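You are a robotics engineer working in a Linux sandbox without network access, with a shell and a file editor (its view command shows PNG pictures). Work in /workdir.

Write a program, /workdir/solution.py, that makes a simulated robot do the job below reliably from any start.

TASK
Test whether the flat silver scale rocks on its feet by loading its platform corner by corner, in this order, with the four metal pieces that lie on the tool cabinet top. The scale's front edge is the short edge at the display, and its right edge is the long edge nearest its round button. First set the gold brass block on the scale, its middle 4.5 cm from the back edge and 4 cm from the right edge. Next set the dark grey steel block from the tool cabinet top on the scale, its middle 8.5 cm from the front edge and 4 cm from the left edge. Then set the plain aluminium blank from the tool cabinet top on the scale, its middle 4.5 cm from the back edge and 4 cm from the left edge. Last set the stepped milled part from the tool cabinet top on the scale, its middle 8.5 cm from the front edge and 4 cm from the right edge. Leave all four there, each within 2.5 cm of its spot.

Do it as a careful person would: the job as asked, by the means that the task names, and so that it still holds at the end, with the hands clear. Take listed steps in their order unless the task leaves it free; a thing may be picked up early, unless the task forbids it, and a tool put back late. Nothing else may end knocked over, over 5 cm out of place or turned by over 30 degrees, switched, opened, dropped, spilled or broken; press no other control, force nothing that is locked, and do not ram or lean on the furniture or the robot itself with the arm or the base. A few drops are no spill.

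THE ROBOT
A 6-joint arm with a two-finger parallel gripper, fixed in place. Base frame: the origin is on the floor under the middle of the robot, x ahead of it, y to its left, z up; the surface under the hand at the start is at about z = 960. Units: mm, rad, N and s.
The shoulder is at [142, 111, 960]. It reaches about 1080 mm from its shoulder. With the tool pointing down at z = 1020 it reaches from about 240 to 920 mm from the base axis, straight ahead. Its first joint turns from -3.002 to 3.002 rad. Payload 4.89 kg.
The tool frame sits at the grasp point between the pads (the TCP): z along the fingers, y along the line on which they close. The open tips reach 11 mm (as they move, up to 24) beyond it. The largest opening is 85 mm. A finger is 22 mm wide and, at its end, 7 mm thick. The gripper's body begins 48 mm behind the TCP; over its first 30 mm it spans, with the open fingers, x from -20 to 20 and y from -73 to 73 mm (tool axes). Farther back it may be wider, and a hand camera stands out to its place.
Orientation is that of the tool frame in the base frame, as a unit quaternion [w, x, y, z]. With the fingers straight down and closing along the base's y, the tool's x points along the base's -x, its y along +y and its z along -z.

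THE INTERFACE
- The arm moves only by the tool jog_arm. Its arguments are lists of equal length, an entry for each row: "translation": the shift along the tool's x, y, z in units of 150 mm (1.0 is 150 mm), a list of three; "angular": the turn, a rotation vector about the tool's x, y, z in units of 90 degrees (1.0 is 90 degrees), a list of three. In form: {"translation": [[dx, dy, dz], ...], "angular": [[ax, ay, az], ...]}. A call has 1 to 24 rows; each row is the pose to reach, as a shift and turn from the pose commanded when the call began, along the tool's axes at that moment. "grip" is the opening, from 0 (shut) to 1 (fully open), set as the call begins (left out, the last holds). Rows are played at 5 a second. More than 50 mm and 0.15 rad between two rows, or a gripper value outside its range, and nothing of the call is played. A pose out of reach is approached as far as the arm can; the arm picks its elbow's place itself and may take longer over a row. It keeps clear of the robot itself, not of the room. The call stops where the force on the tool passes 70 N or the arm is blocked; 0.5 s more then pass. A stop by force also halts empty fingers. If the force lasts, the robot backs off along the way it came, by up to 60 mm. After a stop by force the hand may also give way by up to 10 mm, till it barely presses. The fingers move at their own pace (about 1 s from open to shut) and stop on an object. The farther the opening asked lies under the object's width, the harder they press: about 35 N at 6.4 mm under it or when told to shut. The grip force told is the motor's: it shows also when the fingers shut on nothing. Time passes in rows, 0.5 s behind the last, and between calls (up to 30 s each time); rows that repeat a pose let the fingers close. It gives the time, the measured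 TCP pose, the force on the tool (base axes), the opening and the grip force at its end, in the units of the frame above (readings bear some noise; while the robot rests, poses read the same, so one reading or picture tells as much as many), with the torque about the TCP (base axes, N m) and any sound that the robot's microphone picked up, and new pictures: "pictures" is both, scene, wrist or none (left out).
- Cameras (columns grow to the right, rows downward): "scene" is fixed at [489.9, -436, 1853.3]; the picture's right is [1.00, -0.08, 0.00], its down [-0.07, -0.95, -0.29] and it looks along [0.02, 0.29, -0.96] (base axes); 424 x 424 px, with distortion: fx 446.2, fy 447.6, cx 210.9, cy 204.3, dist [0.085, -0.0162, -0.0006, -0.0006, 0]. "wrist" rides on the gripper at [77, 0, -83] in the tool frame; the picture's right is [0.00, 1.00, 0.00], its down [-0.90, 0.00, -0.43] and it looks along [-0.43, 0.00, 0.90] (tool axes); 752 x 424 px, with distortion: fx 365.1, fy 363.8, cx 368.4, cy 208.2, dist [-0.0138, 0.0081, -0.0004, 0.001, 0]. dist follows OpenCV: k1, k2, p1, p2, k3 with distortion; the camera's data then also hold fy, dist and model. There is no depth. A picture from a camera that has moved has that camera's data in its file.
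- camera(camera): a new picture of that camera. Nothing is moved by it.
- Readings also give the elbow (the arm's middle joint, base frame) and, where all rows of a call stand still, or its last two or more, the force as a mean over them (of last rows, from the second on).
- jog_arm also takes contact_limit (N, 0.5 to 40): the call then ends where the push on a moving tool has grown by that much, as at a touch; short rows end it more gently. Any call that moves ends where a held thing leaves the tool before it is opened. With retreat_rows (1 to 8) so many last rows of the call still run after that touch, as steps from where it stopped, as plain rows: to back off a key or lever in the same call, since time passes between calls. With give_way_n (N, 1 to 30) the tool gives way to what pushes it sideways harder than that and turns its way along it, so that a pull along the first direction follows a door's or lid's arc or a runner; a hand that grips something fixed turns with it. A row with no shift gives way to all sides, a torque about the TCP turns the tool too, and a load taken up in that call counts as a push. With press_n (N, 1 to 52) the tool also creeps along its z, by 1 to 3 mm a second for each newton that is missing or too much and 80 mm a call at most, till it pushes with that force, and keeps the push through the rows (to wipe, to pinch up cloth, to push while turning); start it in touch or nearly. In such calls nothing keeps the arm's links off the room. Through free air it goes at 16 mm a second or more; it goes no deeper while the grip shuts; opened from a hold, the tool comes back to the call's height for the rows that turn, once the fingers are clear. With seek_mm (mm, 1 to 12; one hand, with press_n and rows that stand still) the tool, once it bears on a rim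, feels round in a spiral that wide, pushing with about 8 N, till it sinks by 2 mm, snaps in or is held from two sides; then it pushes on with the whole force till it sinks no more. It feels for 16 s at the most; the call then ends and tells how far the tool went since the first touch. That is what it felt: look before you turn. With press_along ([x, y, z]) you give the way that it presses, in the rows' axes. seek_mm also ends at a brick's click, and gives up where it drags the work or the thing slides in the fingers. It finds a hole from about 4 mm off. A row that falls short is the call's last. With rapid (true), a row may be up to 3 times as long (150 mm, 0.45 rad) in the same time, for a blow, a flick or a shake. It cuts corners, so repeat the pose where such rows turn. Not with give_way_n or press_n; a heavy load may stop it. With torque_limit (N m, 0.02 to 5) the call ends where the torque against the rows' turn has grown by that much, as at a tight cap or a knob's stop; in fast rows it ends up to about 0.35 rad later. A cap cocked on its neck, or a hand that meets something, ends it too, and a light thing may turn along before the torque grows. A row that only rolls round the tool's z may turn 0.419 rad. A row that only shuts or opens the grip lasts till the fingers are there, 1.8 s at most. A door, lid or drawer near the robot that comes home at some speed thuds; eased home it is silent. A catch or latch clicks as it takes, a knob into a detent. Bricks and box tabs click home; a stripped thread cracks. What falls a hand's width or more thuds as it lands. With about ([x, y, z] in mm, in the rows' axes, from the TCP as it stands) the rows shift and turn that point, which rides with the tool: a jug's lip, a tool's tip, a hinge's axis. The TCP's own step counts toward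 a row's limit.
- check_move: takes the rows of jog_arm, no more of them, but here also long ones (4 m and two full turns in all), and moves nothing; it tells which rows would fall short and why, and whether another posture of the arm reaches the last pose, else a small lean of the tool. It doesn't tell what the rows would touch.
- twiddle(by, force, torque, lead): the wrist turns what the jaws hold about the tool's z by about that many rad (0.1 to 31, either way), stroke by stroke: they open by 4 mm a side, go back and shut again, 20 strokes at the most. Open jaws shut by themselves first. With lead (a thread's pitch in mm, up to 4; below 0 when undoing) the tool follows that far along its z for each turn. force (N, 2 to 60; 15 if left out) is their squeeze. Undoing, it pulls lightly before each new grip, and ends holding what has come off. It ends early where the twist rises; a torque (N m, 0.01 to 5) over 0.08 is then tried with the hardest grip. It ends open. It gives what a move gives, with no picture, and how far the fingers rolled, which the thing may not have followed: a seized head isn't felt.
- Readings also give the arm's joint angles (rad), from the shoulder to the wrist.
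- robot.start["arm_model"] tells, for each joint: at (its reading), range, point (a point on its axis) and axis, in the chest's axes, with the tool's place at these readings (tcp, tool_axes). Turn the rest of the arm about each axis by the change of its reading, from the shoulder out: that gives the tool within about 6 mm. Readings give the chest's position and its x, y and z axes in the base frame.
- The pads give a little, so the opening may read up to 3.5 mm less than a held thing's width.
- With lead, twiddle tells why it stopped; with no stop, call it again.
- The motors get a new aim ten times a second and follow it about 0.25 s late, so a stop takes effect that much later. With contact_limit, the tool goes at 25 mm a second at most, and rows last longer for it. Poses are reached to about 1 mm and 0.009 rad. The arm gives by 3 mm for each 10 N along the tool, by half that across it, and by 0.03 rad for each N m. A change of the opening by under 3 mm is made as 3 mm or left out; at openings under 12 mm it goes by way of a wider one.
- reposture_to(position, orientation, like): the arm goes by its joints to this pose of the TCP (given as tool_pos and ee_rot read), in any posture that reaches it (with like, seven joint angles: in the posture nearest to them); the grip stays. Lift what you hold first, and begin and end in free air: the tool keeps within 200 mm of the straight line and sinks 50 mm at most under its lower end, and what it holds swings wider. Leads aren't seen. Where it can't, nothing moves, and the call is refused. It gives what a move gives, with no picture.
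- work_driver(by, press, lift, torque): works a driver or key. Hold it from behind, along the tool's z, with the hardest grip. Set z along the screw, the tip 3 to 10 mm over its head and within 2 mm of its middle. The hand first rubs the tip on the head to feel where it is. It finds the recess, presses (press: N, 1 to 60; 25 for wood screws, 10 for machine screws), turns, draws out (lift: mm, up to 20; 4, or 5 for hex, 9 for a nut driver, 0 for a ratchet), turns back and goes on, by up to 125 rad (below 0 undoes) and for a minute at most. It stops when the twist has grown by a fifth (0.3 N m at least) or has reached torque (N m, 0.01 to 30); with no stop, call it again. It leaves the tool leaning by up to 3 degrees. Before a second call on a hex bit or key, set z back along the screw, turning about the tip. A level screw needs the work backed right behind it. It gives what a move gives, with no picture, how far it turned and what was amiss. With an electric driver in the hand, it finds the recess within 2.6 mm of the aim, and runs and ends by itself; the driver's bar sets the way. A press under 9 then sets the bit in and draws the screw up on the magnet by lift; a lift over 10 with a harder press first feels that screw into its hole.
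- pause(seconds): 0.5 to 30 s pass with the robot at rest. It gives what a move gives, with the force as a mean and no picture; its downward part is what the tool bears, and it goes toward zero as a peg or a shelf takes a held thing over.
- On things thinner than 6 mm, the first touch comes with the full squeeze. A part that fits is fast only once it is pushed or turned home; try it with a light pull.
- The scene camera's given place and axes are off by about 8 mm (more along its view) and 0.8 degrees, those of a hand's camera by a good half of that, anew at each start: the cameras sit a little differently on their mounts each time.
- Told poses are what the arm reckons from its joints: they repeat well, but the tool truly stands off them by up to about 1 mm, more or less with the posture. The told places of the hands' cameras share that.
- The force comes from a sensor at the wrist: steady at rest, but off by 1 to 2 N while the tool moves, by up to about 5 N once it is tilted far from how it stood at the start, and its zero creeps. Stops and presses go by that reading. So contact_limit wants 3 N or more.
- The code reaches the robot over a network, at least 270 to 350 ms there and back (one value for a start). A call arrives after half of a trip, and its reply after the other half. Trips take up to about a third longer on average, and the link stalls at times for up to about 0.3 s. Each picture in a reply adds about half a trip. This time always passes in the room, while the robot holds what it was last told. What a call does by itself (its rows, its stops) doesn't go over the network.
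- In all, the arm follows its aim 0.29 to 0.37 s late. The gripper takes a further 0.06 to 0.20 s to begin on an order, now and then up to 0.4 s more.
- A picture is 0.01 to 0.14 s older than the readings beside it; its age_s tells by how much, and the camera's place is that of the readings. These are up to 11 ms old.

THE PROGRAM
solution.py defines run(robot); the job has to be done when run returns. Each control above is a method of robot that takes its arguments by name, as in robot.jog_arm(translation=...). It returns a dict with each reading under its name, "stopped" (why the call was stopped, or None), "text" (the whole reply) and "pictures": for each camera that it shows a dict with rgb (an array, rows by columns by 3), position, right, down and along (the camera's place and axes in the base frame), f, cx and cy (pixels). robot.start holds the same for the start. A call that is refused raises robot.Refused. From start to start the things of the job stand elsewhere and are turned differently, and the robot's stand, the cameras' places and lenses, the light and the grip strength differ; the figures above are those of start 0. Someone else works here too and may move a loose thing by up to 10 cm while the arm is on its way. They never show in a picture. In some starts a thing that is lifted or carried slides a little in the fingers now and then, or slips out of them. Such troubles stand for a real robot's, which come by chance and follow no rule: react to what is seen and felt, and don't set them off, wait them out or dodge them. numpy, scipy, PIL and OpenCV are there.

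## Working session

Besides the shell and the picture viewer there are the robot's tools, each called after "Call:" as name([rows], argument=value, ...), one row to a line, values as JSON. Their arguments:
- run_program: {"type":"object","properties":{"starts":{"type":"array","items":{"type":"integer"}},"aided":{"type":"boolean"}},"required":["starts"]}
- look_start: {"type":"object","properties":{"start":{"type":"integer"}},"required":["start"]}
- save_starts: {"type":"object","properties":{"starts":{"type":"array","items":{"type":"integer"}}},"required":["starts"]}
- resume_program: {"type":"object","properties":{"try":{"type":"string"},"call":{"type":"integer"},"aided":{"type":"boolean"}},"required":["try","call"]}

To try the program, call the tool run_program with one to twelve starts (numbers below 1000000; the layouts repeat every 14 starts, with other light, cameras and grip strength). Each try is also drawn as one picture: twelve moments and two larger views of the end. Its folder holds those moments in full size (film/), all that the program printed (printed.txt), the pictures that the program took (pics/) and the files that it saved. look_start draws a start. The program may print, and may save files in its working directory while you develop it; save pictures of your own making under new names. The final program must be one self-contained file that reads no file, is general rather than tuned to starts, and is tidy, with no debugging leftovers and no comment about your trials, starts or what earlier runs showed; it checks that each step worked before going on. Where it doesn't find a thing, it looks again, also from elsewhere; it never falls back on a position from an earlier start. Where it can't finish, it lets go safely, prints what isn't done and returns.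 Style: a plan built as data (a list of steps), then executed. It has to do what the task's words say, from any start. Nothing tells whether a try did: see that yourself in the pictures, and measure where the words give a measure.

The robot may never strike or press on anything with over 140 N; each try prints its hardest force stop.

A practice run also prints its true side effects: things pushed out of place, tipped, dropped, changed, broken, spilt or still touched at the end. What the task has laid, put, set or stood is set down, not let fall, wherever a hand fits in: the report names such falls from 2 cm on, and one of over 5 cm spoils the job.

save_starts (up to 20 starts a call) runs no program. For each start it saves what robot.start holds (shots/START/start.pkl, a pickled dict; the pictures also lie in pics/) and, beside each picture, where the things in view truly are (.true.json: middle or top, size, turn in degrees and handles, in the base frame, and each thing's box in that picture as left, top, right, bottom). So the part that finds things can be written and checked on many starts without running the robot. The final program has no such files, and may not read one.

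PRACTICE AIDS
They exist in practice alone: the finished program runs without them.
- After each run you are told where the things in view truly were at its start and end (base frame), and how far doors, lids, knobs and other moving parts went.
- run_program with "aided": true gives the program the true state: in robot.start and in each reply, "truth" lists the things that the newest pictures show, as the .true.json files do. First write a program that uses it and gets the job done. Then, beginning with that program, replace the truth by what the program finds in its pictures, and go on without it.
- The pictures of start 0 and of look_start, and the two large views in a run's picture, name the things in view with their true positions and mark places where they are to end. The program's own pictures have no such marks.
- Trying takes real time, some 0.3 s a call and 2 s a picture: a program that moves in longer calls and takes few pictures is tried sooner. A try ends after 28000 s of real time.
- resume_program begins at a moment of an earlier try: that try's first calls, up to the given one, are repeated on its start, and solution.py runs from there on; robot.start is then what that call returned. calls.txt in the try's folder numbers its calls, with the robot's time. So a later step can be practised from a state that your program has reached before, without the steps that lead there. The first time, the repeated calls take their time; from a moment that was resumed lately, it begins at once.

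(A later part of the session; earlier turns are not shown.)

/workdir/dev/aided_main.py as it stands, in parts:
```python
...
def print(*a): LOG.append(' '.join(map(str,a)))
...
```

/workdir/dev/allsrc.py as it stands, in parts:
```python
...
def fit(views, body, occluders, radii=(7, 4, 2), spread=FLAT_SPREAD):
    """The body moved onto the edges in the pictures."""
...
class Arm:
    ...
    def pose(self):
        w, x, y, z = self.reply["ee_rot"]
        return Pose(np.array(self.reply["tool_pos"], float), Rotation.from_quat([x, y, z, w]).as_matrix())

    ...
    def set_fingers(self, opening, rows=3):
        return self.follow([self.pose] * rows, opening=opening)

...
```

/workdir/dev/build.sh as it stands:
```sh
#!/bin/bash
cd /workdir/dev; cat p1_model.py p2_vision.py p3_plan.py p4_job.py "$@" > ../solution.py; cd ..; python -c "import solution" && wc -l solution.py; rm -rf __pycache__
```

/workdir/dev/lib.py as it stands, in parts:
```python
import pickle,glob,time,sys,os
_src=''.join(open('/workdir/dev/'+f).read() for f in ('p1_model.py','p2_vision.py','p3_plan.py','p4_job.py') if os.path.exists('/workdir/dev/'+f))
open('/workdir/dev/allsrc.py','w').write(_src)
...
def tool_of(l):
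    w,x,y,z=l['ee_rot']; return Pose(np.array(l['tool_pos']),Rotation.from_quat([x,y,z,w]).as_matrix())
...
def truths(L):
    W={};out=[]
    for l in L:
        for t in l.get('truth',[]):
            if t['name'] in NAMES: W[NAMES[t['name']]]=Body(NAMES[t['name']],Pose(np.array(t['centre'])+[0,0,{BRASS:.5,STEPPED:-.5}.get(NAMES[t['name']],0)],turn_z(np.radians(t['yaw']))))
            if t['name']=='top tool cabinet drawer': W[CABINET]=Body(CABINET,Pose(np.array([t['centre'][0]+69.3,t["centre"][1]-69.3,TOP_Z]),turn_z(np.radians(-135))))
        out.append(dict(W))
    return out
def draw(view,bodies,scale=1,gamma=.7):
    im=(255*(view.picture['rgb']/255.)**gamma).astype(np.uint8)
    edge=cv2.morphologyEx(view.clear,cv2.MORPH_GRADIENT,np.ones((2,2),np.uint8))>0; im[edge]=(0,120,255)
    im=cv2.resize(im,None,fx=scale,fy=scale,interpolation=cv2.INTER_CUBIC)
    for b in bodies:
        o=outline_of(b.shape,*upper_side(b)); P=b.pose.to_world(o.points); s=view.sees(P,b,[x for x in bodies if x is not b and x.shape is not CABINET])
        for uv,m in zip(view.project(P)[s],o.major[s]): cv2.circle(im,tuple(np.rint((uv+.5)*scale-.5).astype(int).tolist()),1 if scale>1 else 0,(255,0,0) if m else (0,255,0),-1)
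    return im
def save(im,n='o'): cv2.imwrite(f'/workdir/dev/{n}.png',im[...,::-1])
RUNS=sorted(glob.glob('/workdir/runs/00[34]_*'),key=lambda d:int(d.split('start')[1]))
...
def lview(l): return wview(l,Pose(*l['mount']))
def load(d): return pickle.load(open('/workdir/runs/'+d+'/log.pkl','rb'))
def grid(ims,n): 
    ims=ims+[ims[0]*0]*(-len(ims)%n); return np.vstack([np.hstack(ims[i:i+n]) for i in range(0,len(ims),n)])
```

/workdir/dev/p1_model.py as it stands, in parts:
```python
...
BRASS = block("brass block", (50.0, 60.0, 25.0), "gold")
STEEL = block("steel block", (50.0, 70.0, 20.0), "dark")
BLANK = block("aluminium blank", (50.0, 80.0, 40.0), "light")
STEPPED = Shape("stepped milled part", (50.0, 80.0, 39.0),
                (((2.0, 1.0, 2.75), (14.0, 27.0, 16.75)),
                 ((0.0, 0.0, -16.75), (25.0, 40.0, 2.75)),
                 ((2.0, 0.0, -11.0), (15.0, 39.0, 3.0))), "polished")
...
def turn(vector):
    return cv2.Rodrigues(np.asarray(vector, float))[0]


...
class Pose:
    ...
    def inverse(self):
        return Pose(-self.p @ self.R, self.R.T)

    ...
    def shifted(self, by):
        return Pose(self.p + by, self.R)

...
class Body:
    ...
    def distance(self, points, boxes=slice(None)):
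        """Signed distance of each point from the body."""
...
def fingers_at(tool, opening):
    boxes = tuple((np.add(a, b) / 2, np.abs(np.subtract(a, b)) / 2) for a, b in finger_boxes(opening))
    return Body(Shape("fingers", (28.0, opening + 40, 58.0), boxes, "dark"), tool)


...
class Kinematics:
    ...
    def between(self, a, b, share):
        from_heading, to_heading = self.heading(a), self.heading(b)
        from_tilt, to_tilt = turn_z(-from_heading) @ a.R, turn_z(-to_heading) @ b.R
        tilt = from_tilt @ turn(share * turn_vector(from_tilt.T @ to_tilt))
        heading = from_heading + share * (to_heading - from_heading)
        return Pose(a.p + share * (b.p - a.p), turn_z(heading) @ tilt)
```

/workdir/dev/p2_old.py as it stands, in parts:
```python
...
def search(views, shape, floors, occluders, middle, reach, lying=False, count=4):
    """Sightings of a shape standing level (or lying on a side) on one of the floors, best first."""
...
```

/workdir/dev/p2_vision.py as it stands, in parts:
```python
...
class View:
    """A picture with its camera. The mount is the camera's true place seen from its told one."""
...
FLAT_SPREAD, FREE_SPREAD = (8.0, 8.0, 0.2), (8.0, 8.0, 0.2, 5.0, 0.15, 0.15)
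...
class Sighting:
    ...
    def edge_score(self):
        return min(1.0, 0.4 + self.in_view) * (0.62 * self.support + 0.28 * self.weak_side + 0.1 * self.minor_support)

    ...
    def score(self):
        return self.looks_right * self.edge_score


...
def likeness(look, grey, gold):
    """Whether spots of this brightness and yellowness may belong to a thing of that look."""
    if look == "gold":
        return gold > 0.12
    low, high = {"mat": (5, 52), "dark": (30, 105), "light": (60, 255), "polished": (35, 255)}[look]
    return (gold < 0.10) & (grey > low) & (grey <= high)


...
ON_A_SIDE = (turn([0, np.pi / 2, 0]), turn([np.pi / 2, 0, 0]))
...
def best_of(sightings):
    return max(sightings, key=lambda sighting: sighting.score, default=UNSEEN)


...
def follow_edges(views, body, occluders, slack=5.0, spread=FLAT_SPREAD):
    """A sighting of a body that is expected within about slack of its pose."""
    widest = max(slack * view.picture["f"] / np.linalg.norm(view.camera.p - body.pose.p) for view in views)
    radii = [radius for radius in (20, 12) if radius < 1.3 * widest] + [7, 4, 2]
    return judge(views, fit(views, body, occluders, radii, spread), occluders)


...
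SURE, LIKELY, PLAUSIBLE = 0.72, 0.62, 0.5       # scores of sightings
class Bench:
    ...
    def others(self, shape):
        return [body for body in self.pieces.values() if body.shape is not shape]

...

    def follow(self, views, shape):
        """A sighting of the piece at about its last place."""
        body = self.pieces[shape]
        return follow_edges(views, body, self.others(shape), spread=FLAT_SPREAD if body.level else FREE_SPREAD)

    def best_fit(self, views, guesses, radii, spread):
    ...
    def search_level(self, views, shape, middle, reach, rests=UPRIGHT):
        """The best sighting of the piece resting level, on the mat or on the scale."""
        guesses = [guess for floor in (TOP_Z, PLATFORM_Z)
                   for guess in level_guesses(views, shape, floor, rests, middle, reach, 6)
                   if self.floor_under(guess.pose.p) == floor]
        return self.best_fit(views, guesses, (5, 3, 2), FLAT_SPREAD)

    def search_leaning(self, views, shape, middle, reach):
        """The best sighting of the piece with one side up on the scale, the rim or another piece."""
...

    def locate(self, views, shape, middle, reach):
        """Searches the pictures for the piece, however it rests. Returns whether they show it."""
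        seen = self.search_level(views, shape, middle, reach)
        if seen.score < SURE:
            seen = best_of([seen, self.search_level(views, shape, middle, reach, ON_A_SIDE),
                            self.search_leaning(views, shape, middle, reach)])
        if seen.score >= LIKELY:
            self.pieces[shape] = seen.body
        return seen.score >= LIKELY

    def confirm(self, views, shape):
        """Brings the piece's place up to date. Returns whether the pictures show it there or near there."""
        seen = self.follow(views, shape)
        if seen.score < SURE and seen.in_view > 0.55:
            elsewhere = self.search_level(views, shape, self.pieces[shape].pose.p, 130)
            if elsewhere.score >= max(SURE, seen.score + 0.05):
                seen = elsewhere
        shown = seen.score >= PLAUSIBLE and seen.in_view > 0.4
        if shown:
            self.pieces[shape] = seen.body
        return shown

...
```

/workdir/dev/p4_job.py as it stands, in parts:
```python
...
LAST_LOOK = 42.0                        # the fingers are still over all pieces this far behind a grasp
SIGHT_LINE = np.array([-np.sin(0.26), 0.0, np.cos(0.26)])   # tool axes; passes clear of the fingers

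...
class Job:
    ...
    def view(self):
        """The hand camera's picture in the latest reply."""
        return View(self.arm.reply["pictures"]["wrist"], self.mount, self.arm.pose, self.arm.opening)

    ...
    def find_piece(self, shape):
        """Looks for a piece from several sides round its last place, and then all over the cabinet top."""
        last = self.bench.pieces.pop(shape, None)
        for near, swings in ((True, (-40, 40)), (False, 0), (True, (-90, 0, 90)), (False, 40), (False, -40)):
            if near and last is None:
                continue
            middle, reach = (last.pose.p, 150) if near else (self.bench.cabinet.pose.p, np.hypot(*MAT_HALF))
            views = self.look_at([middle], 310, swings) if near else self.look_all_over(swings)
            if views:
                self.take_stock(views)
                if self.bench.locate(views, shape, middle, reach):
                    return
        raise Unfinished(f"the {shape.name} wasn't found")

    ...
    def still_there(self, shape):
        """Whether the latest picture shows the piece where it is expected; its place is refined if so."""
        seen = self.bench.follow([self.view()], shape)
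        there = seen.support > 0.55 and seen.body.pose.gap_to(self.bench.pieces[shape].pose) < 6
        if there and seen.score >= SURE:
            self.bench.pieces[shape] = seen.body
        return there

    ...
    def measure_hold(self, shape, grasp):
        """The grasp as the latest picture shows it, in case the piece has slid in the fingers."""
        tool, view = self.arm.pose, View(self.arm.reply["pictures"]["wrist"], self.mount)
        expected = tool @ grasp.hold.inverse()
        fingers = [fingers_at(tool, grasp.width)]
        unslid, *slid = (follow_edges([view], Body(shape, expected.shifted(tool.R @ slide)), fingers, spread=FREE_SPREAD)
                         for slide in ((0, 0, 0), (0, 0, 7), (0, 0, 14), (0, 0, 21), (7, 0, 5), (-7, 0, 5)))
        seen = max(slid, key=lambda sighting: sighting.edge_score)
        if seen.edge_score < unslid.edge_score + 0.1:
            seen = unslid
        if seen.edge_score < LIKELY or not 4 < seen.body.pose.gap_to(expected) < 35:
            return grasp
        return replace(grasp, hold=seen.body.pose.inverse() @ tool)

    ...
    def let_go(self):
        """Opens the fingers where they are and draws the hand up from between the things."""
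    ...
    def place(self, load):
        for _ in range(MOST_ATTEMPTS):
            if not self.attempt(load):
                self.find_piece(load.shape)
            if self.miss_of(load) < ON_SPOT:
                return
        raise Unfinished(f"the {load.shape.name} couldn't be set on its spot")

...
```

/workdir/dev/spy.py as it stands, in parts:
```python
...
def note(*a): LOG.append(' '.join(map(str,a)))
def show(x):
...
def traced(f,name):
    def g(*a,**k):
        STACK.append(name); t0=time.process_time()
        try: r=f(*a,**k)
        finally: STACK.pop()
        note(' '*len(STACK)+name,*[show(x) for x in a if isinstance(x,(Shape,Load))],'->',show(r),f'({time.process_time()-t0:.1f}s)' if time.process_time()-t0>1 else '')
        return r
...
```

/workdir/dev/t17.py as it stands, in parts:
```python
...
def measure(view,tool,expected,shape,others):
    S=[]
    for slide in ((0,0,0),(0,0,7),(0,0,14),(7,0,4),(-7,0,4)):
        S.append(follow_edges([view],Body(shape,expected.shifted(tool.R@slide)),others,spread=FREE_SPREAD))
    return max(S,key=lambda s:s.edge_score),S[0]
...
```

```bash
cd /workdir/dev; python - <<'E'
s=open('p2_vision.py').read()
s=s.replace("        return min(1.0, 0.4 + self.in_view) * (0.62 * self.support + 0.28 * self.weak_side + 0.1 * self.minor_support)","        return 0.62 * self.support + 0.28 * self.weak_side + 0.1 * self.minor_support")
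s=s.replace("return self.looks_right * self.edge_score","return self.looks_right * min(1.0, 0.4 + self.in_view) * self.edge_score")
open('p2_vision.py','w').write(s)
E
python t17.py | head -8; cat > t15.py <<'E'
from lib import *
M=pickle.load(open('mounts.pkl','rb'));d=RUNS[1]
L=pickle.load(open(d+'/log.pkl','rb'));TT=truths(L);l=L[36];v=View(l['pictures']['wrist'],Pose(*M[d]));tool=tool_of(l);occ=[fingers_at(tool,l['grip_width'])]
b=TT[36][BLANK];ims=[]
for t in (-.08,.08):
    s=follow_edges([v],Body(BLANK,Pose(b.pose.p,turn(tool.R[:,1]*t)@b.pose.R)),occ,spread=FREE_SPREAD);print(s.in_view,s.support,s.weak_side,s.minor_support)
    ims.append(draw(v,[s.body],2)[200:,400:1100])
save(grid(ims,2))
E
python t15.py
```

```text
56
alumi start1 36 slid 11.4 [5] (0.31, 9.0, 7.3) (0.44, 1.3, 4.5) (0.37, 8.4, 6.4) 14.9
brass start8 11 slid 0.7 [0] (0.99, 1.1, 0.5) (0.99, 1.4, 1.0) (0.43, 5.7, 6.0) 2.6
steel start0 21 slid 0.9 [0] (0.87, 2.6, 0.2) (0.87, 2.6, 0.2) (0.75, 4.6, 0.7) 2.2
stepp start0 44 slid 0.8 [0] (0.81, 1.1, 0.9) (0.81, 1.1, 0.9) (0.8, 3.1, 2.1) 2.2
stepp start3 48 slid 0.5 [0] (0.77, 1.2, 1.1) (0.77, 1.2, 1.1) (0.86, 3.4, 0.9) 1.8
stepp start5 51 slid 5.6 [0] (0.55, 4.1, 0.9) (0.78, 2.4, 1.0) (0.54, 4.9, 3.2) 5.6
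stepp start6 64 slid 1.2 [0] (0.81, 0.8, 1.3) (0.88, 3.2, 0.9) (0.83, 0.8, 1.4) 4.8
0.7211538461538461 0.9845937313870644 0.9375000991003964 0.5300326192198158
0.7307692307692307 0.834276998786924 0.428124580607237 0.7086118458403495
```

View /workdir/dev/o.png

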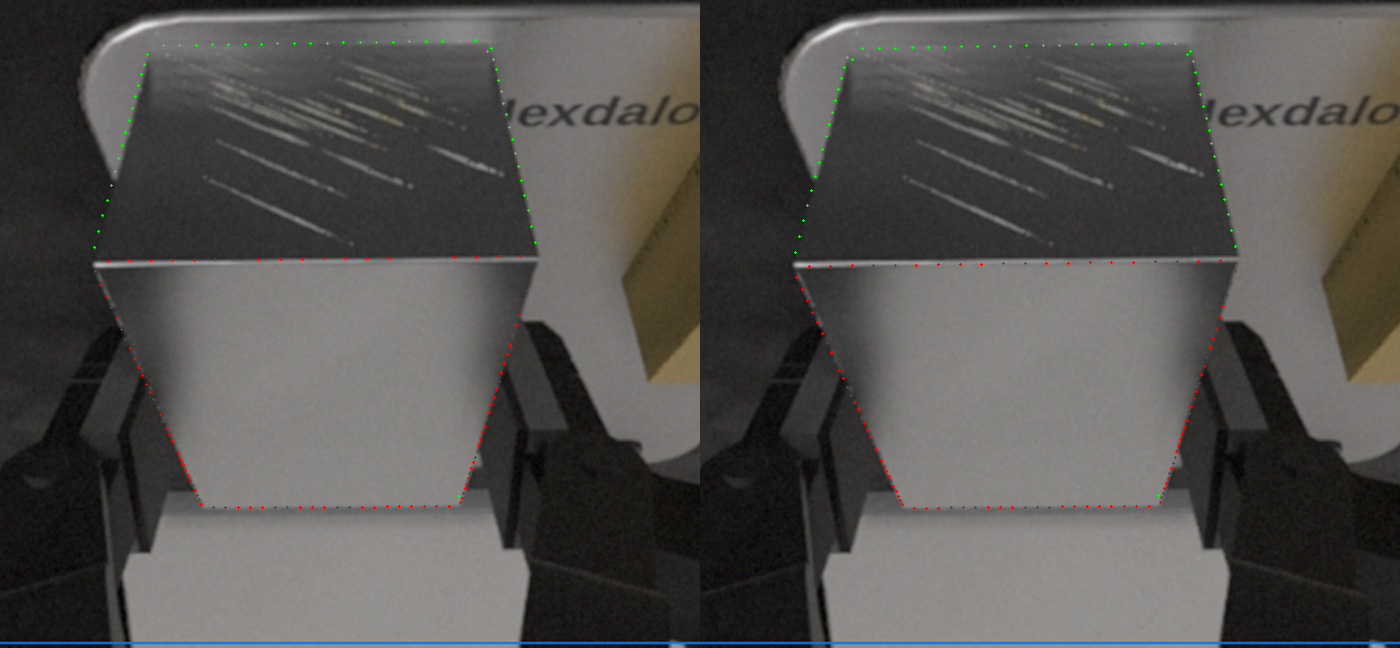

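```bash
cd /workdir/dev; python - <<'E'
s=open('p4_job.py').read()
a=s.index('        unslid, *slid = ');b=s.index('        seen = max(slid')
s=s[:a]+'''        guesses = [fit([view], Body(shape, expected.shifted(tool.R @ slide)), fingers, (20, 12, 12, 7), FREE_SPREAD)
                   for slide in ((0, 0, 0), (0, 0, 7), (0, 0, 14), (0, 0, 21), (7, 0, 5), (-7, 0, 5))]
        unslid, *slid = (follow_edges([view], guess, fingers, 2.0, FREE_SPREAD) for guess in guesses)
'''+s[b:]
open('p4_job.py','w').write(s)
s=open('t17.py').read()
s=s.replace("S.append(follow_edges([view],Body(shape,expected.shifted(tool.R@slide)),others,spread=FREE_SPREAD))","S.append(follow_edges([view],fit([view],Body(shape,expected.shifted(tool.R@slide)),others,(20,12,12,7),FREE_SPREAD),others,2.,FREE_SPREAD))")
open('t17.py','w').write(s)
E
python t17.py; ./build.sh spy.py
cat > rep.py <<'E'
"""Summarise runs from their logs: events, weak scores, belief errors."""
from lib import *
import re
SP={BRASS:(45,65),STEEL:(-45,-25),BLANK:(-45,65),STEPPED:(45,-25)}
for d in sorted(sum((glob.glob('/workdir/runs/'+a) for a in sys.argv[1:]),[]),key=lambda d:(d.split('_')[0],int(d.split('start')[1]))):
    txt=open(d+'/log.txt').read().split('\n');ev=[];n=0
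    for ln in txt:
        s=ln.strip()
        if s.startswith('#'):
            n=int(s.split()[0][1:])
            if 'left the tool' in s: ev.append(f'{n}:slip')
            elif 'STOP' in s and not('set_down' in s and 'changed' in s): ev.append(f"{n}:STOP[{s.split()[1]}] {s.split('STOP')[1][:60]}")
            if 'sound' in s or 'heard' in s: ev.append(f'{n}:sound')
        elif re.match(r'(still_there|grip|confirm_scale|locate|adopt_mount|settle_scale) .*-> False',s) or re.match(r'(aim|choose_grasp) .*-> None',s): ev.append(f"{n}:{s.split('->')[0].strip()}!")
        elif s.startswith(('find_piece','find_scale','search_leaning')): ev.append(f"{n}:{s.split('->')[0].strip()}")
        elif s.startswith('measure_hold') and not re.search(r'\[(0.0|2.0), ',s) : ev.append(f"{n}:{s[:80]}")
        elif s.startswith('Traceback'): ev.append('CRASH')
    miss=[s.split()[-1] for s in txt if s.startswith('miss_of')][-4:]
    print(d.split('/')[-1],'calls',n,'miss',*miss,'|','; '.join(ev))
E
```

```text
56
alumi start1 36 slid 11.4 [5] (0.35, 9.3, 7.1) (0.93, 0.8, 5.5) (0.37, 4.9, 3.6) 16.0
steel start0 21 slid 0.9 [0] (0.87, 2.6, 0.2) (0.87, 2.6, 0.2) (0.87, 2.6, 0.2) 2.2
stepp start0 44 slid 0.8 [0] (0.82, 1.1, 0.9) (0.82, 1.1, 0.9) (0.8, 2.7, 1.9) 2.2
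stepp start2 48 slid 1.1 [0] (0.82, 1.2, 1.3) (0.9, 3.1, 1.2) (0.9, 3.1, 1.2) 4.8
stepp start3 48 slid 0.5 [0] (0.77, 1.2, 1.1) (0.77, 1.2, 1.1) (0.89, 3.4, 0.9) 1.8
stepp start5 51 slid 5.6 [0] (0.55, 4.1, 0.9) (0.78, 5.0, 4.1) (0.55, 4.1, 0.9) 10.2
stepp start6 64 slid 1.2 [0] (0.83, 0.8, 1.4) (0.87, 3.2, 0.9) (0.84, 0.8, 1.4) 4.7
stepp start9 64 slid 0.8 [0] (0.74, 0.5, 0.7) (0.84, 2.6, 1.2) (0.84, 2.6, 1.2) 3.9
stepp tart10 67 slid 0.8 [0] (0.76, 1.8, 0.7) (0.88, 3.5, 0.6) (0.88, 3.4, 0.6) 3.4
stepp tart13 48 slid 0.6 [0] (0.64, 1.0, 1.3) (0.79, 2.8, 1.0) (0.79, 2.8, 1.0) 3.6
1501 solution.py
```

Call:
run_program(starts=[7,9,10,11], aided=true)

```text
start 7: the program ran to its end; ended at 334 s after 103 calls; force stops 0; side effects: none; picture: runs/006_start7/film.png
truly, at the start (base frame, mm): brass block middle [786.0, -263.0, 972.0], turned 45.0 degrees; parts scale pan top [576.0, -363.0, 978.0], turned 45.0 degrees; steel block middle [670.0, -159.0, 970.0], turned -160.0 degrees; aluminium blank middle [924.0, -226.0, 980.0], turned 45.0 degrees; unchecked part middle [776.0, -110.0, 980.0], turned 45.0 degrees; parts scale middle [588.0, -376.0, 969.0], turned 45.0 degrees; parts scale tare button middle [688.0, -398.0, 979.0], slid to -0.0 (shut 0.0, open 2.0)
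truly, at the end (base frame, mm): brass block middle [574.0, -298.0, 990.0], turned 45.0 degrees; parts scale pan top [576.0, -363.0, 978.0], turned 45.0 degrees; steel block middle [574.0, -426.0, 988.0], turned -135.0 degrees; aluminium blank middle [510.0, -362.0, 998.0], turned 45.0 degrees; unchecked part middle [638.0, -362.0, 998.0], turned 45.0 degrees; parts scale middle [588.0, -376.0, 969.0], turned 45.0 degrees; parts scale tare button middle [688.0, -398.0, 979.0], slid to -0.0 (shut 0.0, open 2.0); top tool cabinet drawer middle [579.0, -226.0, 872.0], slid to 0.0 (shut 0.0, open 375.0)
truly, parts that move: parts scale tare button slides from 0 (shut) to 2 (open) mm: -0 at the start, -0 to -0 on the way, -0 at the end; top tool cabinet drawer slides from 0 (shut) to 375 (open) mm: 0 at the start, 0 to 0 on the way, 0 at the end
Done: the four pieces stand on their spots.

start 9: the program ran to its end; ended at 313 s after 96 calls; force stops 0; side effects: none; picture: runs/006_start9/film.png
truly, at the start (base frame, mm): brass block middle [754.0, -218.0, 972.0], turned -26.0 degrees; parts scale pan top [506.0, -294.0, 978.0], turned 45.0 degrees; steel block middle [658.0, -128.0, 970.0], turned -80.0 degrees; aluminium blank middle [823.0, -71.0, 980.0], turned 45.0 degrees; unchecked part middle [721.0, -65.0, 980.0], turned 45.0 degrees; top tool cabinet drawer middle [544.0, -190.0, 872.0], slid to 0.0 (shut 0.0, open 375.0); parts scale middle [519.0, -307.0, 969.0], turned 45.0 degrees; parts scale tare button middle [619.0, -329.0, 979.0], slid to -0.0 (shut 0.0, open 2.0)
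truly, at the end (base frame, mm): brass block middle [506.0, -228.0, 990.0], turned -135.0 degrees; parts scale pan top [506.0, -294.0, 978.0], turned 45.0 degrees; steel block middle [505.0, -355.0, 988.0], turned -135.0 degrees; aluminium blank middle [441.0, -292.0, 998.0], turned 45.0 degrees; unchecked part middle [568.0, -291.0, 998.0], turned 46.0 degrees; parts scale middle [519.0, -307.0, 969.0], turned 45.0 degrees; parts scale tare button middle [619.0, -329.0, 979.0], slid to -0.0 (shut 0.0, open 2.0); top tool cabinet drawer middle [544.0, -190.0, 872.0], slid to 0.0 (shut 0.0, open 375.0)
truly, parts that move: top tool cabinet drawer slides from 0 (shut) to 375 (open) mm: 0 at the start, 0 to 0 on the way, 0 at the end; parts scale tare button slides from 0 (shut) to 2 (open) mm: -0 at the start, -0 to -0 on the way, -0 at the end
Done: the four pieces stand on their spots.

start 10: the program ran to its end; ended at 280 s after 86 calls; force stops 0; side effects: none; picture: runs/006_start10/film.png
truly, at the start (base frame, mm): brass block middle [795.0, -172.0, 972.0], turned 16.0 degrees; parts scale pan top [561.0, -279.0, 978.0], turned 45.0 degrees; steel block middle [653.0, -66.0, 970.0], turned -146.0 degrees; aluminium blank middle [931.0, -167.0, 980.0], turned 45.0 degrees; unchecked part middle [770.0, 5.0, 980.0], turned 45.0 degrees; parts scale middle [574.0, -291.0, 969.0], turned 45.0 degrees; parts scale tare button middle [674.0, -313.0, 979.0], slid to -0.0 (shut 0.0, open 2.0); top tool cabinet drawer middle [579.0, -155.0, 872.0], slid to 0.0 (shut 0.0, open 375.0)
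truly, at the end (base frame, mm): brass block middle [561.0, -213.0, 990.0], turned 45.0 degrees; parts scale pan top [561.0, -279.0, 978.0], turned 45.0 degrees; steel block middle [561.0, -340.0, 988.0], turned -135.0 degrees; aluminium blank middle [496.0, -277.0, 998.0], turned 45.0 degrees; unchecked part middle [624.0, -276.0, 998.0], turned 45.0 degrees; parts scale middle [574.0, -291.0, 969.0], turned 45.0 degrees; parts scale tare button middle [674.0, -313.0, 979.0], slid to -0.0 (shut 0.0, open 2.0); top tool cabinet drawer middle [579.0, -155.0, 872.0], slid to 0.0 (shut 0.0, open 375.0); second tool cabinet drawer middle [579.0, -155.0, 779.0], slid to 0.0 (shut 0.0, open 375.0)
truly, parts that move: parts scale tare button slides from 0 (shut) to 2 (open) mm: -0 at the start, -0 to -0 on the way, -0 at the end; top tool cabinet drawer slides from 0 (shut) to 375 (open) mm: 0 at the start, 0 to 0 on the way, 0 at the end; second tool cabinet drawer slides from 0 (shut) to 375 (open) mm: 0 at the start, 0 to 0 on the way, 0 at the end; third tool cabinet drawer slides from 0 (shut) to 375 (open) mm: 0 at the start, 0 to 0 on the way, 0 at the end; fourth tool cabinet drawer slides from 0 (shut) to 375 (open) mm: 0 at the start, 0 to 0 on the way, 0 at the end
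Done: the four pieces stand on their spots.

start 11: the program ran to its end; ended at 287 s after 87 calls; force stops 0; side effects: none; picture: runs/006_start11/film.png
truly, at the start (base frame, mm): brass block middle [701.0, -202.0, 972.0], turned -3.0 degrees; parts scale pan top [501.0, -289.0, 978.0], turned 45.0 degrees; steel block middle [596.0, -74.0, 970.0], turned -89.0 degrees; aluminium blank middle [831.0, -177.0, 980.0], turned 45.0 degrees; unchecked part middle [697.0, -23.0, 980.0], turned 45.0 degrees; top tool cabinet drawer middle [509.0, -155.0, 872.0], slid to 0.0 (shut 0.0, open 375.0); parts scale middle [514.0, -302.0, 969.0], turned 45.0 degrees
truly, at the end (base frame, mm): brass block middle [499.0, -223.0, 990.0], turned 45.0 degrees; parts scale pan top [501.0, -289.0, 978.0], turned 45.0 degrees; steel block middle [500.0, -351.0, 988.0], turned -135.0 degrees; aluminium blank middle [436.0, -287.0, 998.0], turned 45.0 degrees; unchecked part middle [564.0, -287.0, 998.0], turned 45.0 degrees; parts scale middle [514.0, -302.0, 969.0], turned 45.0 degrees; parts scale tare button middle [614.0, -324.0, 979.0], slid to -0.0 (shut 0.0, open 2.0); top tool cabinet drawer middle [509.0, -155.0, 872.0], slid to 0.0 (shut 0.0, open 375.0)
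truly, parts that move: top tool cabinet drawer slides from 0 (shut) to 375 (open) mm: 0 at the start, 0 to 0 on the way, 0 at the end; parts scale tare button slides from 0 (shut) to 2 (open) mm: -0 at the start, -0 to -0 on the way, -0 at the end
Done: the four pieces stand on their spots.
```

```bash
cd /workdir/dev; python rep.py '005_*' '006_*'; cat > sc.py <<'E'
"""Lowest scores of the checks that gate the job."""
import re,glob,sys,collections,numpy as np
R=collections.defaultdict(list)
for d in sum((glob.glob('/workdir/runs/'+a) for a in sys.argv[1:]),[]):
    tag='';n=0
    for ln in open(d+'/log.txt'):
        s=ln.strip()
        if s.startswith('#'):
            n=int(s.split()[0][1:]);t=s.split()[1]
            tag=('near' if tag!='near' else 'grasp') if t.endswith('grip') else t.split('/')[-1]
        m=re.match(r'(follow|fe|search_level) ?(\w*) ?(->)? ?<([\d.]+) v([\d.]+) s([\d.]+) w([\d.]+) (LOOK )?(\w+)',s)
        if m and m[9]!='None':
            sc,v,su=map(float,m.group(4,5,6))
            if m[9]=='scale':
                if v>.2: R['scale support',tag].append((su,d[-11:],n))
            elif m[1]=='follow' and tag in('near','grasp'): R['support',tag].append((su,m[9],d[-11:],n))
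            elif m[1]=='follow' and v>.55: R['follow',tag].append((sc,m[9],d[-11:],n))
            elif m[1]=='search_level' and tag in('jog_arm','find_piece'): R['search',tag].append((sc,m[9],d[-11:],n))
for k in sorted(R): print(k,len(R[k]),*sorted(R[k])[:4])
E
python sc.py '006_*'
```

```text
005_start0 calls 58 miss 7.51 4.06 0.63 1.08 | 6:search_leaning stepp; 12:measure_hold brass -> G(w50 o72 st180 c1 [-2.6, -7.4, 21.2] lean6); 24:measure_hold steel -> G(w50 o72 st0 c5 [-0.7, -6.5, 12.4] lean6)
005_start1 calls 72 miss 6.98 2.32 0.56 1.64 | 11:slip; 15:find_piece brass; 17:still_there brass!; 18:grip brass!; 20:find_piece brass; 26:measure_hold brass -> G(w50 o64 st0 c5 [0.5, -7.6, 9.6] lean16); 38:measure_hold steel -> G(w50 o72 st0 c5 [-0.9, -5.5, 3.5] lean22)
006_start7 calls 103 miss 0.22 0.52 0.87 0.26 | 12:slip; 16:find_piece brass; 22:slip; 26:find_piece brass; 28:still_there brass!; 29:grip brass!; 31:find_piece brass; 61:slip; 65:find_piece alumi; 72:measure_hold alumi -> G(w50 o72 st0 c1 [0.6, -0.7, 17.0] lean2); 84:slip; 88:find_piece stepp
006_start9 calls 96 miss 1.67 1.25 0.71 2.27 | 12:slip; 16:find_piece brass; 34:slip; 38:find_piece steel; 56:slip; 60:find_piece alumi; 66:measure_hold alumi -> G(w50 o72 st0 c0 [-1.0, 0.5, 12.1] lean1); 77:slip; 81:find_piece stepp; 87:measure_hold stepp -> G(w28 o50 st0 c1 [0.6, 2.9, 23.4] lean1)
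006_start10 calls 86 miss 0.76 1.42 0.97 1.02 | 37:measure_hold alumi -> G(w50 o72 st0 c5 [-1.1, 1.7, 10.8] lean22); 49:slip; 53:find_piece stepp; 58:slip; 62:find_piece stepp; 67:slip; 71:find_piece stepp
006_start11 calls 87 miss 1.55 0.65 1.16 1.15 | 12:measure_hold brass -> G(w50 o72 st0 c1 [-0.2, 1.0, 16.8] lean1); 20:still_there steel!; 21:grip steel!; 23:search_leaning steel; 23:locate steel!; 27:find_piece steel; 33:slip; 37:find_piece steel; 68:slip; 72:find_piece stepp
('follow', 'aim') 45 (0.81, 'brass', '006_start11', 7) (0.83, 'stepp', '/006_start7', 89) (0.84, 'stepp', '006_start10', 44) (0.84, 'stepp', '006_start11', 63)
('follow', 'find_piece') 31 (0.83, 'stepp', '006_start11', 27) (0.85, 'alumi', '006_start11', 27) (0.86, 'alumi', '006_start11', 72) (0.86, 'brass', '006_start11', 27)
('follow', 'jog_arm') 32 (0.67, 'alumi', '006_start11', 86) (0.81, 'alumi', '006_start10', 85) (0.81, 'brass', '006_start11', 6) (0.81, 'stepp', '/006_start9', 6)
('follow', 'set_down') 40 (0.79, 'alumi', '006_start11', 84) (0.79, 'steel', '/006_start9', 93) (0.79, 'stepp', '/006_start9', 93) (0.81, 'stepp', '006_start11', 84)
('scale support', 'aim') 19 (0.83, '006_start11', 7) (0.99, '/006_start7', 17) (1.0, '/006_start7', 7) (1.0, '/006_start7', 27)
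('scale support', 'carry') 15 (0.92, '006_start10', 77) (0.95, '006_start10', 12) (0.96, '/006_start9', 22) (0.96, '006_start10', 37)
('scale support', 'find_piece') 16 (0.98, '/006_start9', 81) (0.99, '/006_start7', 31) (0.99, '/006_start7', 65) (0.99, '/006_start9', 16)
('scale support', 'jog_arm') 12 (0.99, '006_start11', 6) (0.99, '006_start11', 6) (1.0, '/006_start7', 6) (1.0, '/006_start7', 6)
('scale support', 'set_down') 16 (0.98, '/006_start9', 72) (1.0, '/006_start7', 43) (1.0, '/006_start7', 55) (1.0, '/006_start7', 78)
('search', 'find_piece') 17 (0.0, 'steel', '006_start11', 23) (0.34, 'steel', '006_start11', 23) (0.83, 'stepp', '006_start10', 62) (0.84, 'stepp', '/006_start9', 81)
('search', 'jog_arm') 17 (0.67, 'alumi', '006_start11', 86) (0.79, 'brass', '006_start11', 6) (0.81, 'stepp', '/006_start9', 6) (0.82, 'stepp', '006_start11', 6)
('support', 'grasp') 29 (0.83, 'stepp', '/006_start7', 81) (0.84, 'stepp', '006_start10', 74) (0.85, 'stepp', '006_start10', 46) (0.85, 'stepp', '006_start11', 65)
('support', 'near') 31 (0.01, 'steel', '006_start11', 20) (0.02, 'brass', '/006_start7', 28) (0.86, 'stepp', '006_start10', 55) (0.86, 'stepp', '006_start11', 74)
```

```bash
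cd /workdir/dev; awk '/^#20 /,/^#28 /' ../runs/006_start11/log.txt | grep -v "fe <\|confirm_scale\|None>" | cut -c1-150; cat > t15.py <<'E'
from lib import *
L=load('006_start11');TT=truths(L)
print([TT[i][STEEL].pose.p for i in (19,20,22,23,27)])
save(grid([draw(lview(L[i]),[]) for i in (19,20,22,23,85,86)],2))
E
python t15.py
```

```text
#20 attempt/grip jog_arm t 86.2 [596.4, -74.3, 1026.4] F [0.0, 0.3, -0.3] w 72.4  
   follow steel -> <0.01 v1.00 s0.01 w0.00 steel[601.1, -75.9, 970.0] y87 t0> 
  still_there steel -> False 
#21 attempt/grip jog_arm t 88.4 [595.8, -73.0, 1079.7] F [-0.1, 0.2, -0.4] w 72.4  
 grip steel -> False 
attempt steel -> False (1.5s)
#22 find_piece jog_arm t 92.4 [595.0, -71.2, 1176.5] F [0.4, 0.1, -0.6] w 85.3  
#23 find_piece jog_arm t 96.3 [593.1, -74.3, 1176.9] F [-0.1, 0.0, -0.4] w 85.3  
 follow brass -> <0.87 v0.80 s0.95 w0.69 brass[499.0, -222.7, 990.5] y45 t0> 
 follow alumi -> <0.94 v1.00 s0.98 w0.96 alumi[829.8, -176.1, 980.0] y45 t0> 
 follow stepp -> <0.91 v0.91 s0.95 w0.93 stepp[696.3, -22.6, 979.5] y45 t0> 
  search_level steel -> <0.00 v1.00 s0.97 w0.82 LOOK steel[520.6, -63.5, 970.0] y89 t0> 
  search_level steel -> <0.34 v1.00 s0.41 w0.29 steel[669.1, -29.1, 985.0] y42 t90> 
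 locate steel -> False (2.7s)
#24 find_piece jog_arm t 102.2 [400.8, -260.3, 1234.7] F [0.0, 0.3, -0.4] w 85.3  
#25 find_piece jog_arm t 105.4 [612.7, -48.0, 1234.6] F [0.2, -0.1, -0.3] w 85.3  
#26 find_piece jog_arm t 107.7 [726.4, -161.4, 1235.2] F [0.1, 0.2, -0.1] w 85.3  
#27 find_piece jog_arm t 110.9 [513.4, -373.5, 1234.8] F [0.2, 0.4, -0.2] w 85.3  
 follow brass -> <0.86 v1.00 s0.93 w0.68 brass[498.6, -222.5, 990.5] y45 t0> 
 follow alumi -> <0.85 v1.00 s0.93 w0.84 alumi[829.7, -176.7, 980.0] y45 t0> 
 follow stepp -> <0.83 v0.78 s0.90 w0.81 stepp[695.9, -22.7, 979.5] y45 t0> 
  search_level steel -> <0.88 v1.00 s0.94 w0.81 steel[520.0, -63.2, 970.0] y89 t0> (3.1s)
 locate steel -> True (3.1s)
find_piece steel -> None (7.0s)
miss_of steel -> inf 
  choose_grasp -> G(w50 o72 st0 c5 [0.0, 0.0, 14.4] lean0) 
#28 attempt/aim jog_arm t 118.5 [518.6, -63.3, 1078.4] F [0.0, 0.1, 0.0] w 85.3  
[array([596., -74., 970.]), array([529., -65., 970.]), array([521., -64., 970.]), array([521., -64., 970.]), array([521., -64., 970.])]
```

View /workdir/dev/o.png

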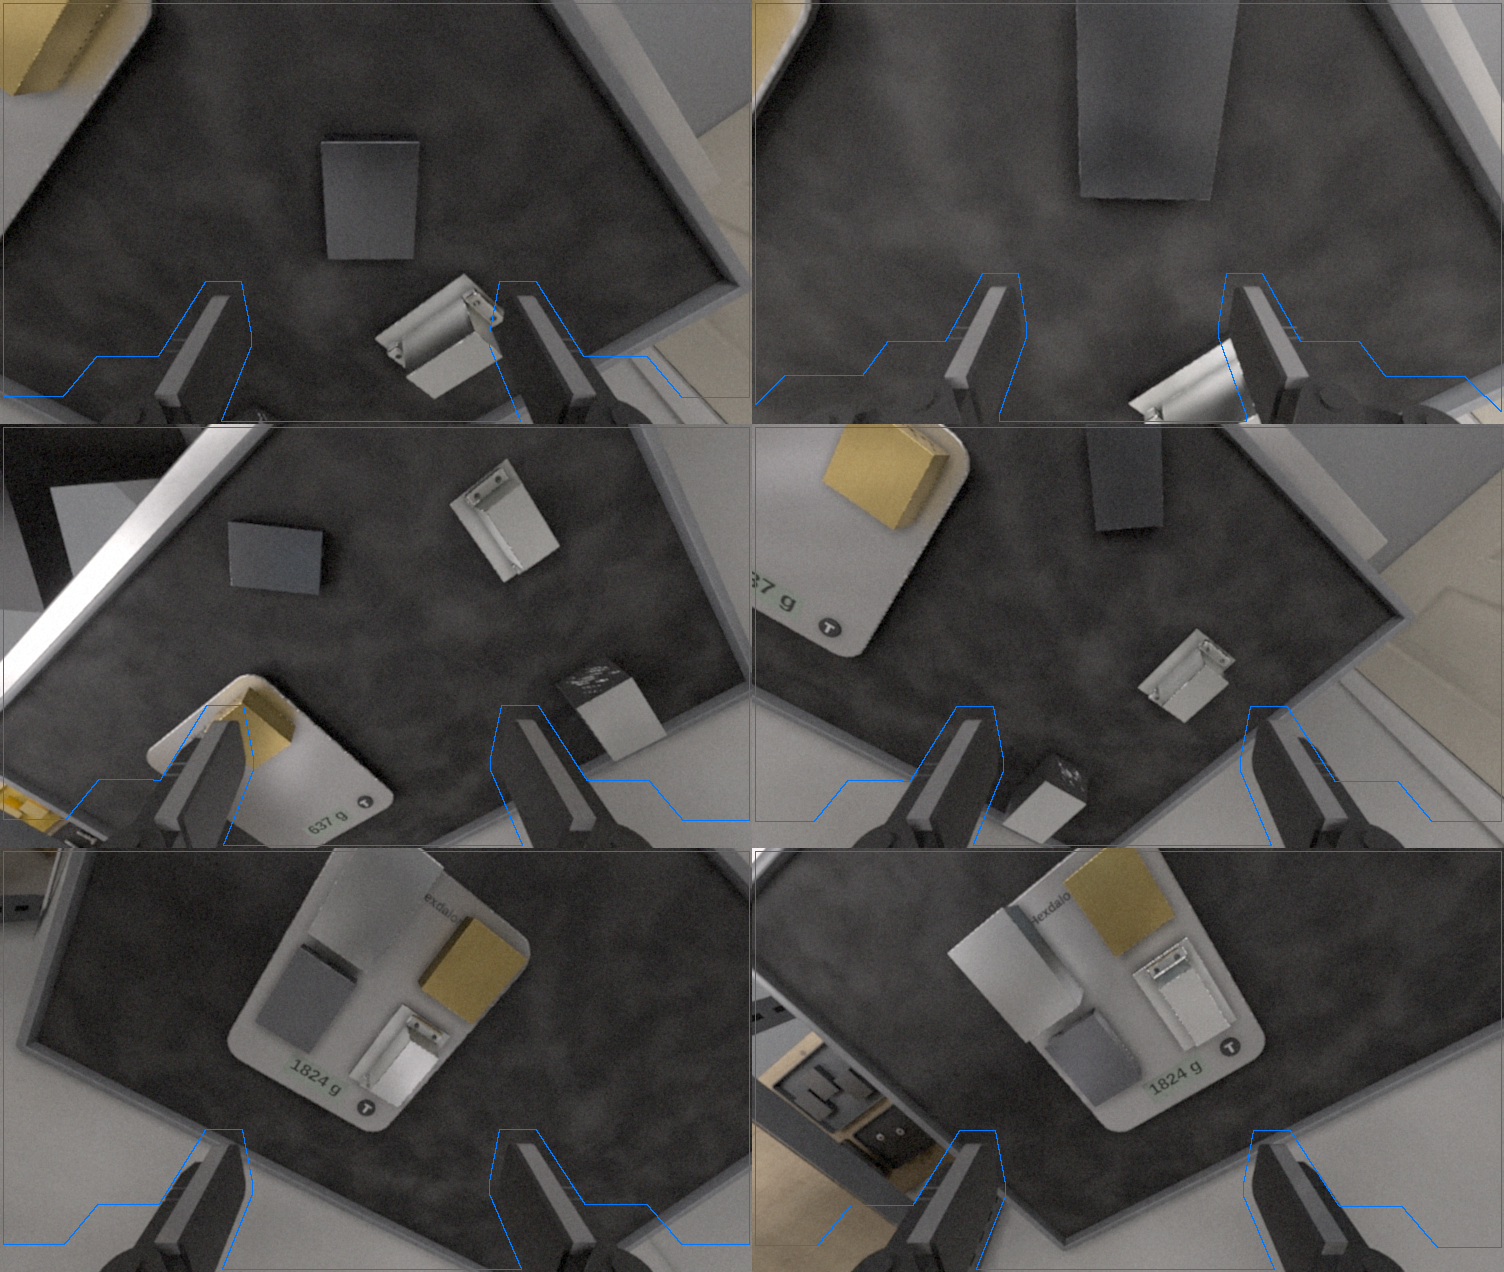

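```bash
cd /workdir/dev; python - <<'E'
s=open('p2_vision.py').read()
s=s.replace('"dark": (30, 105), "light": (60, 255), "polished": (35, 255)','"dark": (15, 112), "light": (55, 255), "polished": (35, 255)')
a=s.index('    def locate(');b=s.index('    def confirm(')
s=s[:a]+'''    def locate(self, views, shape, middle, reach, last):
        """Searches the pictures for the piece, however it rests. Returns whether they show it."""
        seen = self.search_level(views, shape, middle, reach)
        if seen.score < SURE:
            seen = best_of([seen, self.search_level(views, shape, middle, reach, ON_A_SIDE),
                            self.search_leaning(views, shape, middle, reach)])
        if seen.score >= LIKELY:
            self.pieces[shape] = seen.body
        elif last:
            unmoved = self.follow(views, last)
            if unmoved.score >= PLAUSIBLE and unmoved.in_view > 0.7:
                self.pieces[shape] = unmoved.body
        return shape in self.pieces

'''+s[b:]
s=s.replace('''    def follow(self, views, shape):
        """A sighting of the piece at about its last place."""
        body = self.pieces[shape]
        return follow_edges(views, body, self.others(shape), spread=FLAT_SPREAD if body.level else FREE_SPREAD)
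''','''    def follow(self, views, body):
        """A sighting of a piece at about that place."""
        return follow_edges(views, body, self.others(body.shape), spread=FLAT_SPREAD if body.level else FREE_SPREAD)
''')
s=s.replace("seen = self.follow(views, shape)","seen = self.follow(views, self.pieces[shape])")
open('p2_vision.py','w').write(s)
s=open('p4_job.py').read()
s=s.replace("self.bench.follow([self.view()], shape)","self.bench.follow([self.view()], self.bench.pieces[shape])")
s=s.replace("self.bench.locate(views, shape, middle, reach)","self.bench.locate(views, shape, middle, reach, last)")
s=s.replace("np.array([-np.sin(0.26), 0.0, np.cos(0.26)])","np.array([-np.sin(0.34), 0.0, np.cos(0.34)])")
open('p4_job.py','w').write(s)
s=open('spy.py').read()
s=s.replace("*[show(x) for x in a if isinstance(x,(Shape,Load))]","*[show(x.shape if isinstance(x,Body) else x) for x in a if isinstance(x,(Shape,Load)) or (name=='follow' and isinstance(x,Body))]")
open('spy.py','w').write(s)
E
cat > drop.py <<'E'


# ======== development harness: lets go of each piece once at the scale's edge
DROPPED=set(); CUR=[]
_att=Job.attempt
def _a(s,load): CUR[:]=[load.shape]; return _att(s,load)
Job.attempt=_a
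_carry=Job.carry
def _c(s,route):
    sh=CUR[0]
    if sh in DROPPED or len(route)<4: return _carry(s,route)
    DROPPED.add(sh); rng=np.random.default_rng(int(abs(s.arm.robot.start['tool_pos'][0])*10)+len(DROPPED)); d=rng.choice([-5,4,9,14,20,29,36])
    fine=[s.kinematics.between(a,b,t) for a,b in zip(route,route[1:]) for t in np.arange(10)/10]
    gap=[s.bench.scale.distance(np.r_[(p@s.held.hold.inverse()).p[:2],969.]) for p in fine]
    k=next((i for i,g in enumerate(gap) if g<=d),len(gap)-1); note('DROP',sh.name,d)
    if _carry(s,route[:k//10+1]+[fine[k]]*2): s.arm.set_fingers(85 if sh is not STEPPED else 60); s.let_go()
    return False
Job.carry=_c
E
./build.sh spy.py drop.py
```

```text
1522 solution.py
```

Call:
run_program(starts=[2,3,4], aided=true)

```text
start 2: the program ran to its end; ended at 361 s after 72 calls; force stops 0; side effects: steel tipped; picture: runs/007_start2/film.png
truly, at the start (base frame, mm): brass block middle [677.0, -250.0, 972.0], turned 12.0 degrees; parts scale pan top [504.0, -363.0, 978.0], turned 45.0 degrees; steel block middle [616.0, -163.0, 970.0], turned 45.0 degrees; aluminium blank middle [805.0, -224.0, 980.0], turned 45.0 degrees; unchecked part middle [689.0, -55.0, 980.0], turned 45.0 degrees; parts scale middle [517.0, -375.0, 969.0], turned 45.0 degrees; parts scale tare button middle [617.0, -397.0, 979.0], slid to -0.0 (shut 0.0, open 2.0); top tool cabinet drawer middle [509.0, -226.0, 872.0], slid to 0.0 (shut 0.0, open 375.0)
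truly, at the end (base frame, mm): brass block middle [503.0, -299.0, 990.0], turned 45.0 degrees; parts scale pan top [504.0, -363.0, 978.0], turned 45.0 degrees; steel block middle [617.0, -313.0, 985.0], turned -135.0 degrees; aluminium blank middle [805.0, -224.0, 980.0], turned 45.0 degrees; unchecked part middle [689.0, -55.0, 980.0], turned 45.0 degrees; parts scale middle [517.0, -375.0, 969.0], turned 45.0 degrees; top tool cabinet drawer middle [509.0, -226.0, 872.0], slid to 0.0 (shut 0.0, open 375.0); parts scale tare button middle [617.0, -397.0, 979.0], slid to -0.0 (shut 0.0, open 2.0)
truly, parts that move: parts scale tare button slides from 0 (shut) to 2 (open) mm: -0 at the start, -0 to -0 on the way, -0 at the end; top tool cabinet drawer slides from 0 (shut) to 375 (open) mm: 0 at the start, 0 to 0 on the way, 0 at the end
Stopped: the steel block couldn't be set on its spot.
Not done: set the steel block on the scale, front left; set the aluminium blank on the scale, back left; set the stepped milled part on the scale, front right; check that all four are on their spots; move the hand clear.

start 3: the program ran to its end; ended at 361 s after 108 calls; force stops 0; side effects: none; picture: runs/007_start3/film.png
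truly, at the start (base frame, mm): brass block middle [781.0, -238.0, 972.0], turned 90.0 degrees; parts scale pan top [577.0, -365.0, 978.0], turned 45.0 degrees; steel block middle [689.0, -185.0, 970.0], turned -93.0 degrees; aluminium blank middle [923.0, -229.0, 980.0], turned 45.0 degrees; unchecked part middle [779.0, -62.0, 980.0], turned 45.0 degrees; parts scale middle [590.0, -378.0, 969.0], turned 45.0 degrees; top tool cabinet drawer middle [579.0, -226.0, 872.0], slid to 0.0 (shut 0.0, open 375.0)
truly, at the end (base frame, mm): brass block middle [575.0, -300.0, 990.0], turned 45.0 degrees; parts scale pan top [577.0, -365.0, 978.0], turned 45.0 degrees; steel block middle [576.0, -427.0, 988.0], turned -135.0 degrees; aluminium blank middle [513.0, -363.0, 998.0], turned 45.0 degrees; unchecked part middle [641.0, -364.0, 998.0], turned 45.0 degrees; parts scale middle [590.0, -378.0, 969.0], turned 45.0 degrees; top tool cabinet drawer middle [579.0, -226.0, 872.0], slid to 0.0 (shut 0.0, open 375.0); parts scale tare button middle [689.0, -400.0, 979.0], slid to -0.0 (shut 0.0, open 2.0)
truly, parts that move: top tool cabinet drawer slides from 0 (shut) to 375 (open) mm: 0 at the start, 0 to 0 on the way, 0 at the end; parts scale tare button slides from 0 (shut) to 2 (open) mm: -0 at the start, -0 to -0 on the way, -0 at the end
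Done: the four pieces stand on their spots.

start 4: the program ran to its end; ended at 332 s after 102 calls; force stops 0; side effects: none; picture: runs/007_start4/film.png
truly, at the start (base frame, mm): brass block middle [740.0, -175.0, 972.0], turned -40.0 degrees; parts scale pan top [538.0, -326.0, 978.0], turned 45.0 degrees; steel block middle [667.0, -120.0, 970.0], turned 152.0 degrees; aluminium blank middle [834.0, -79.0, 980.0], turned 45.0 degrees; unchecked part middle [721.0, -61.0, 980.0], turned 45.0 degrees; parts scale middle [551.0, -339.0, 969.0], turned 45.0 degrees
truly, at the end (base frame, mm): brass block middle [538.0, -262.0, 990.0], turned -135.0 degrees; parts scale pan top [538.0, -326.0, 978.0], turned 45.0 degrees; steel block middle [537.0, -388.0, 988.0], turned 45.0 degrees; aluminium blank middle [473.0, -324.0, 998.0], turned 45.0 degrees; unchecked part middle [600.0, -325.0, 998.0], turned 45.0 degrees; parts scale middle [551.0, -339.0, 969.0], turned 45.0 degrees; top tool cabinet drawer middle [544.0, -190.0, 872.0], slid to 0.0 (shut 0.0, open 375.0); parts scale tare button middle [651.0, -361.0, 979.0], slid to -0.0 (shut 0.0, open 2.0)
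truly, parts that move: parts scale tare button slides from 0 (shut) to 2 (open) mm: -0 at the start, -0 to -0 on the way, -0 at the end; top tool cabinet drawer slides from 0 (shut) to 375 (open) mm: 0 at the start, 0 to 0 on the way, 0 at the end
Done: the four pieces stand on their spots.
```

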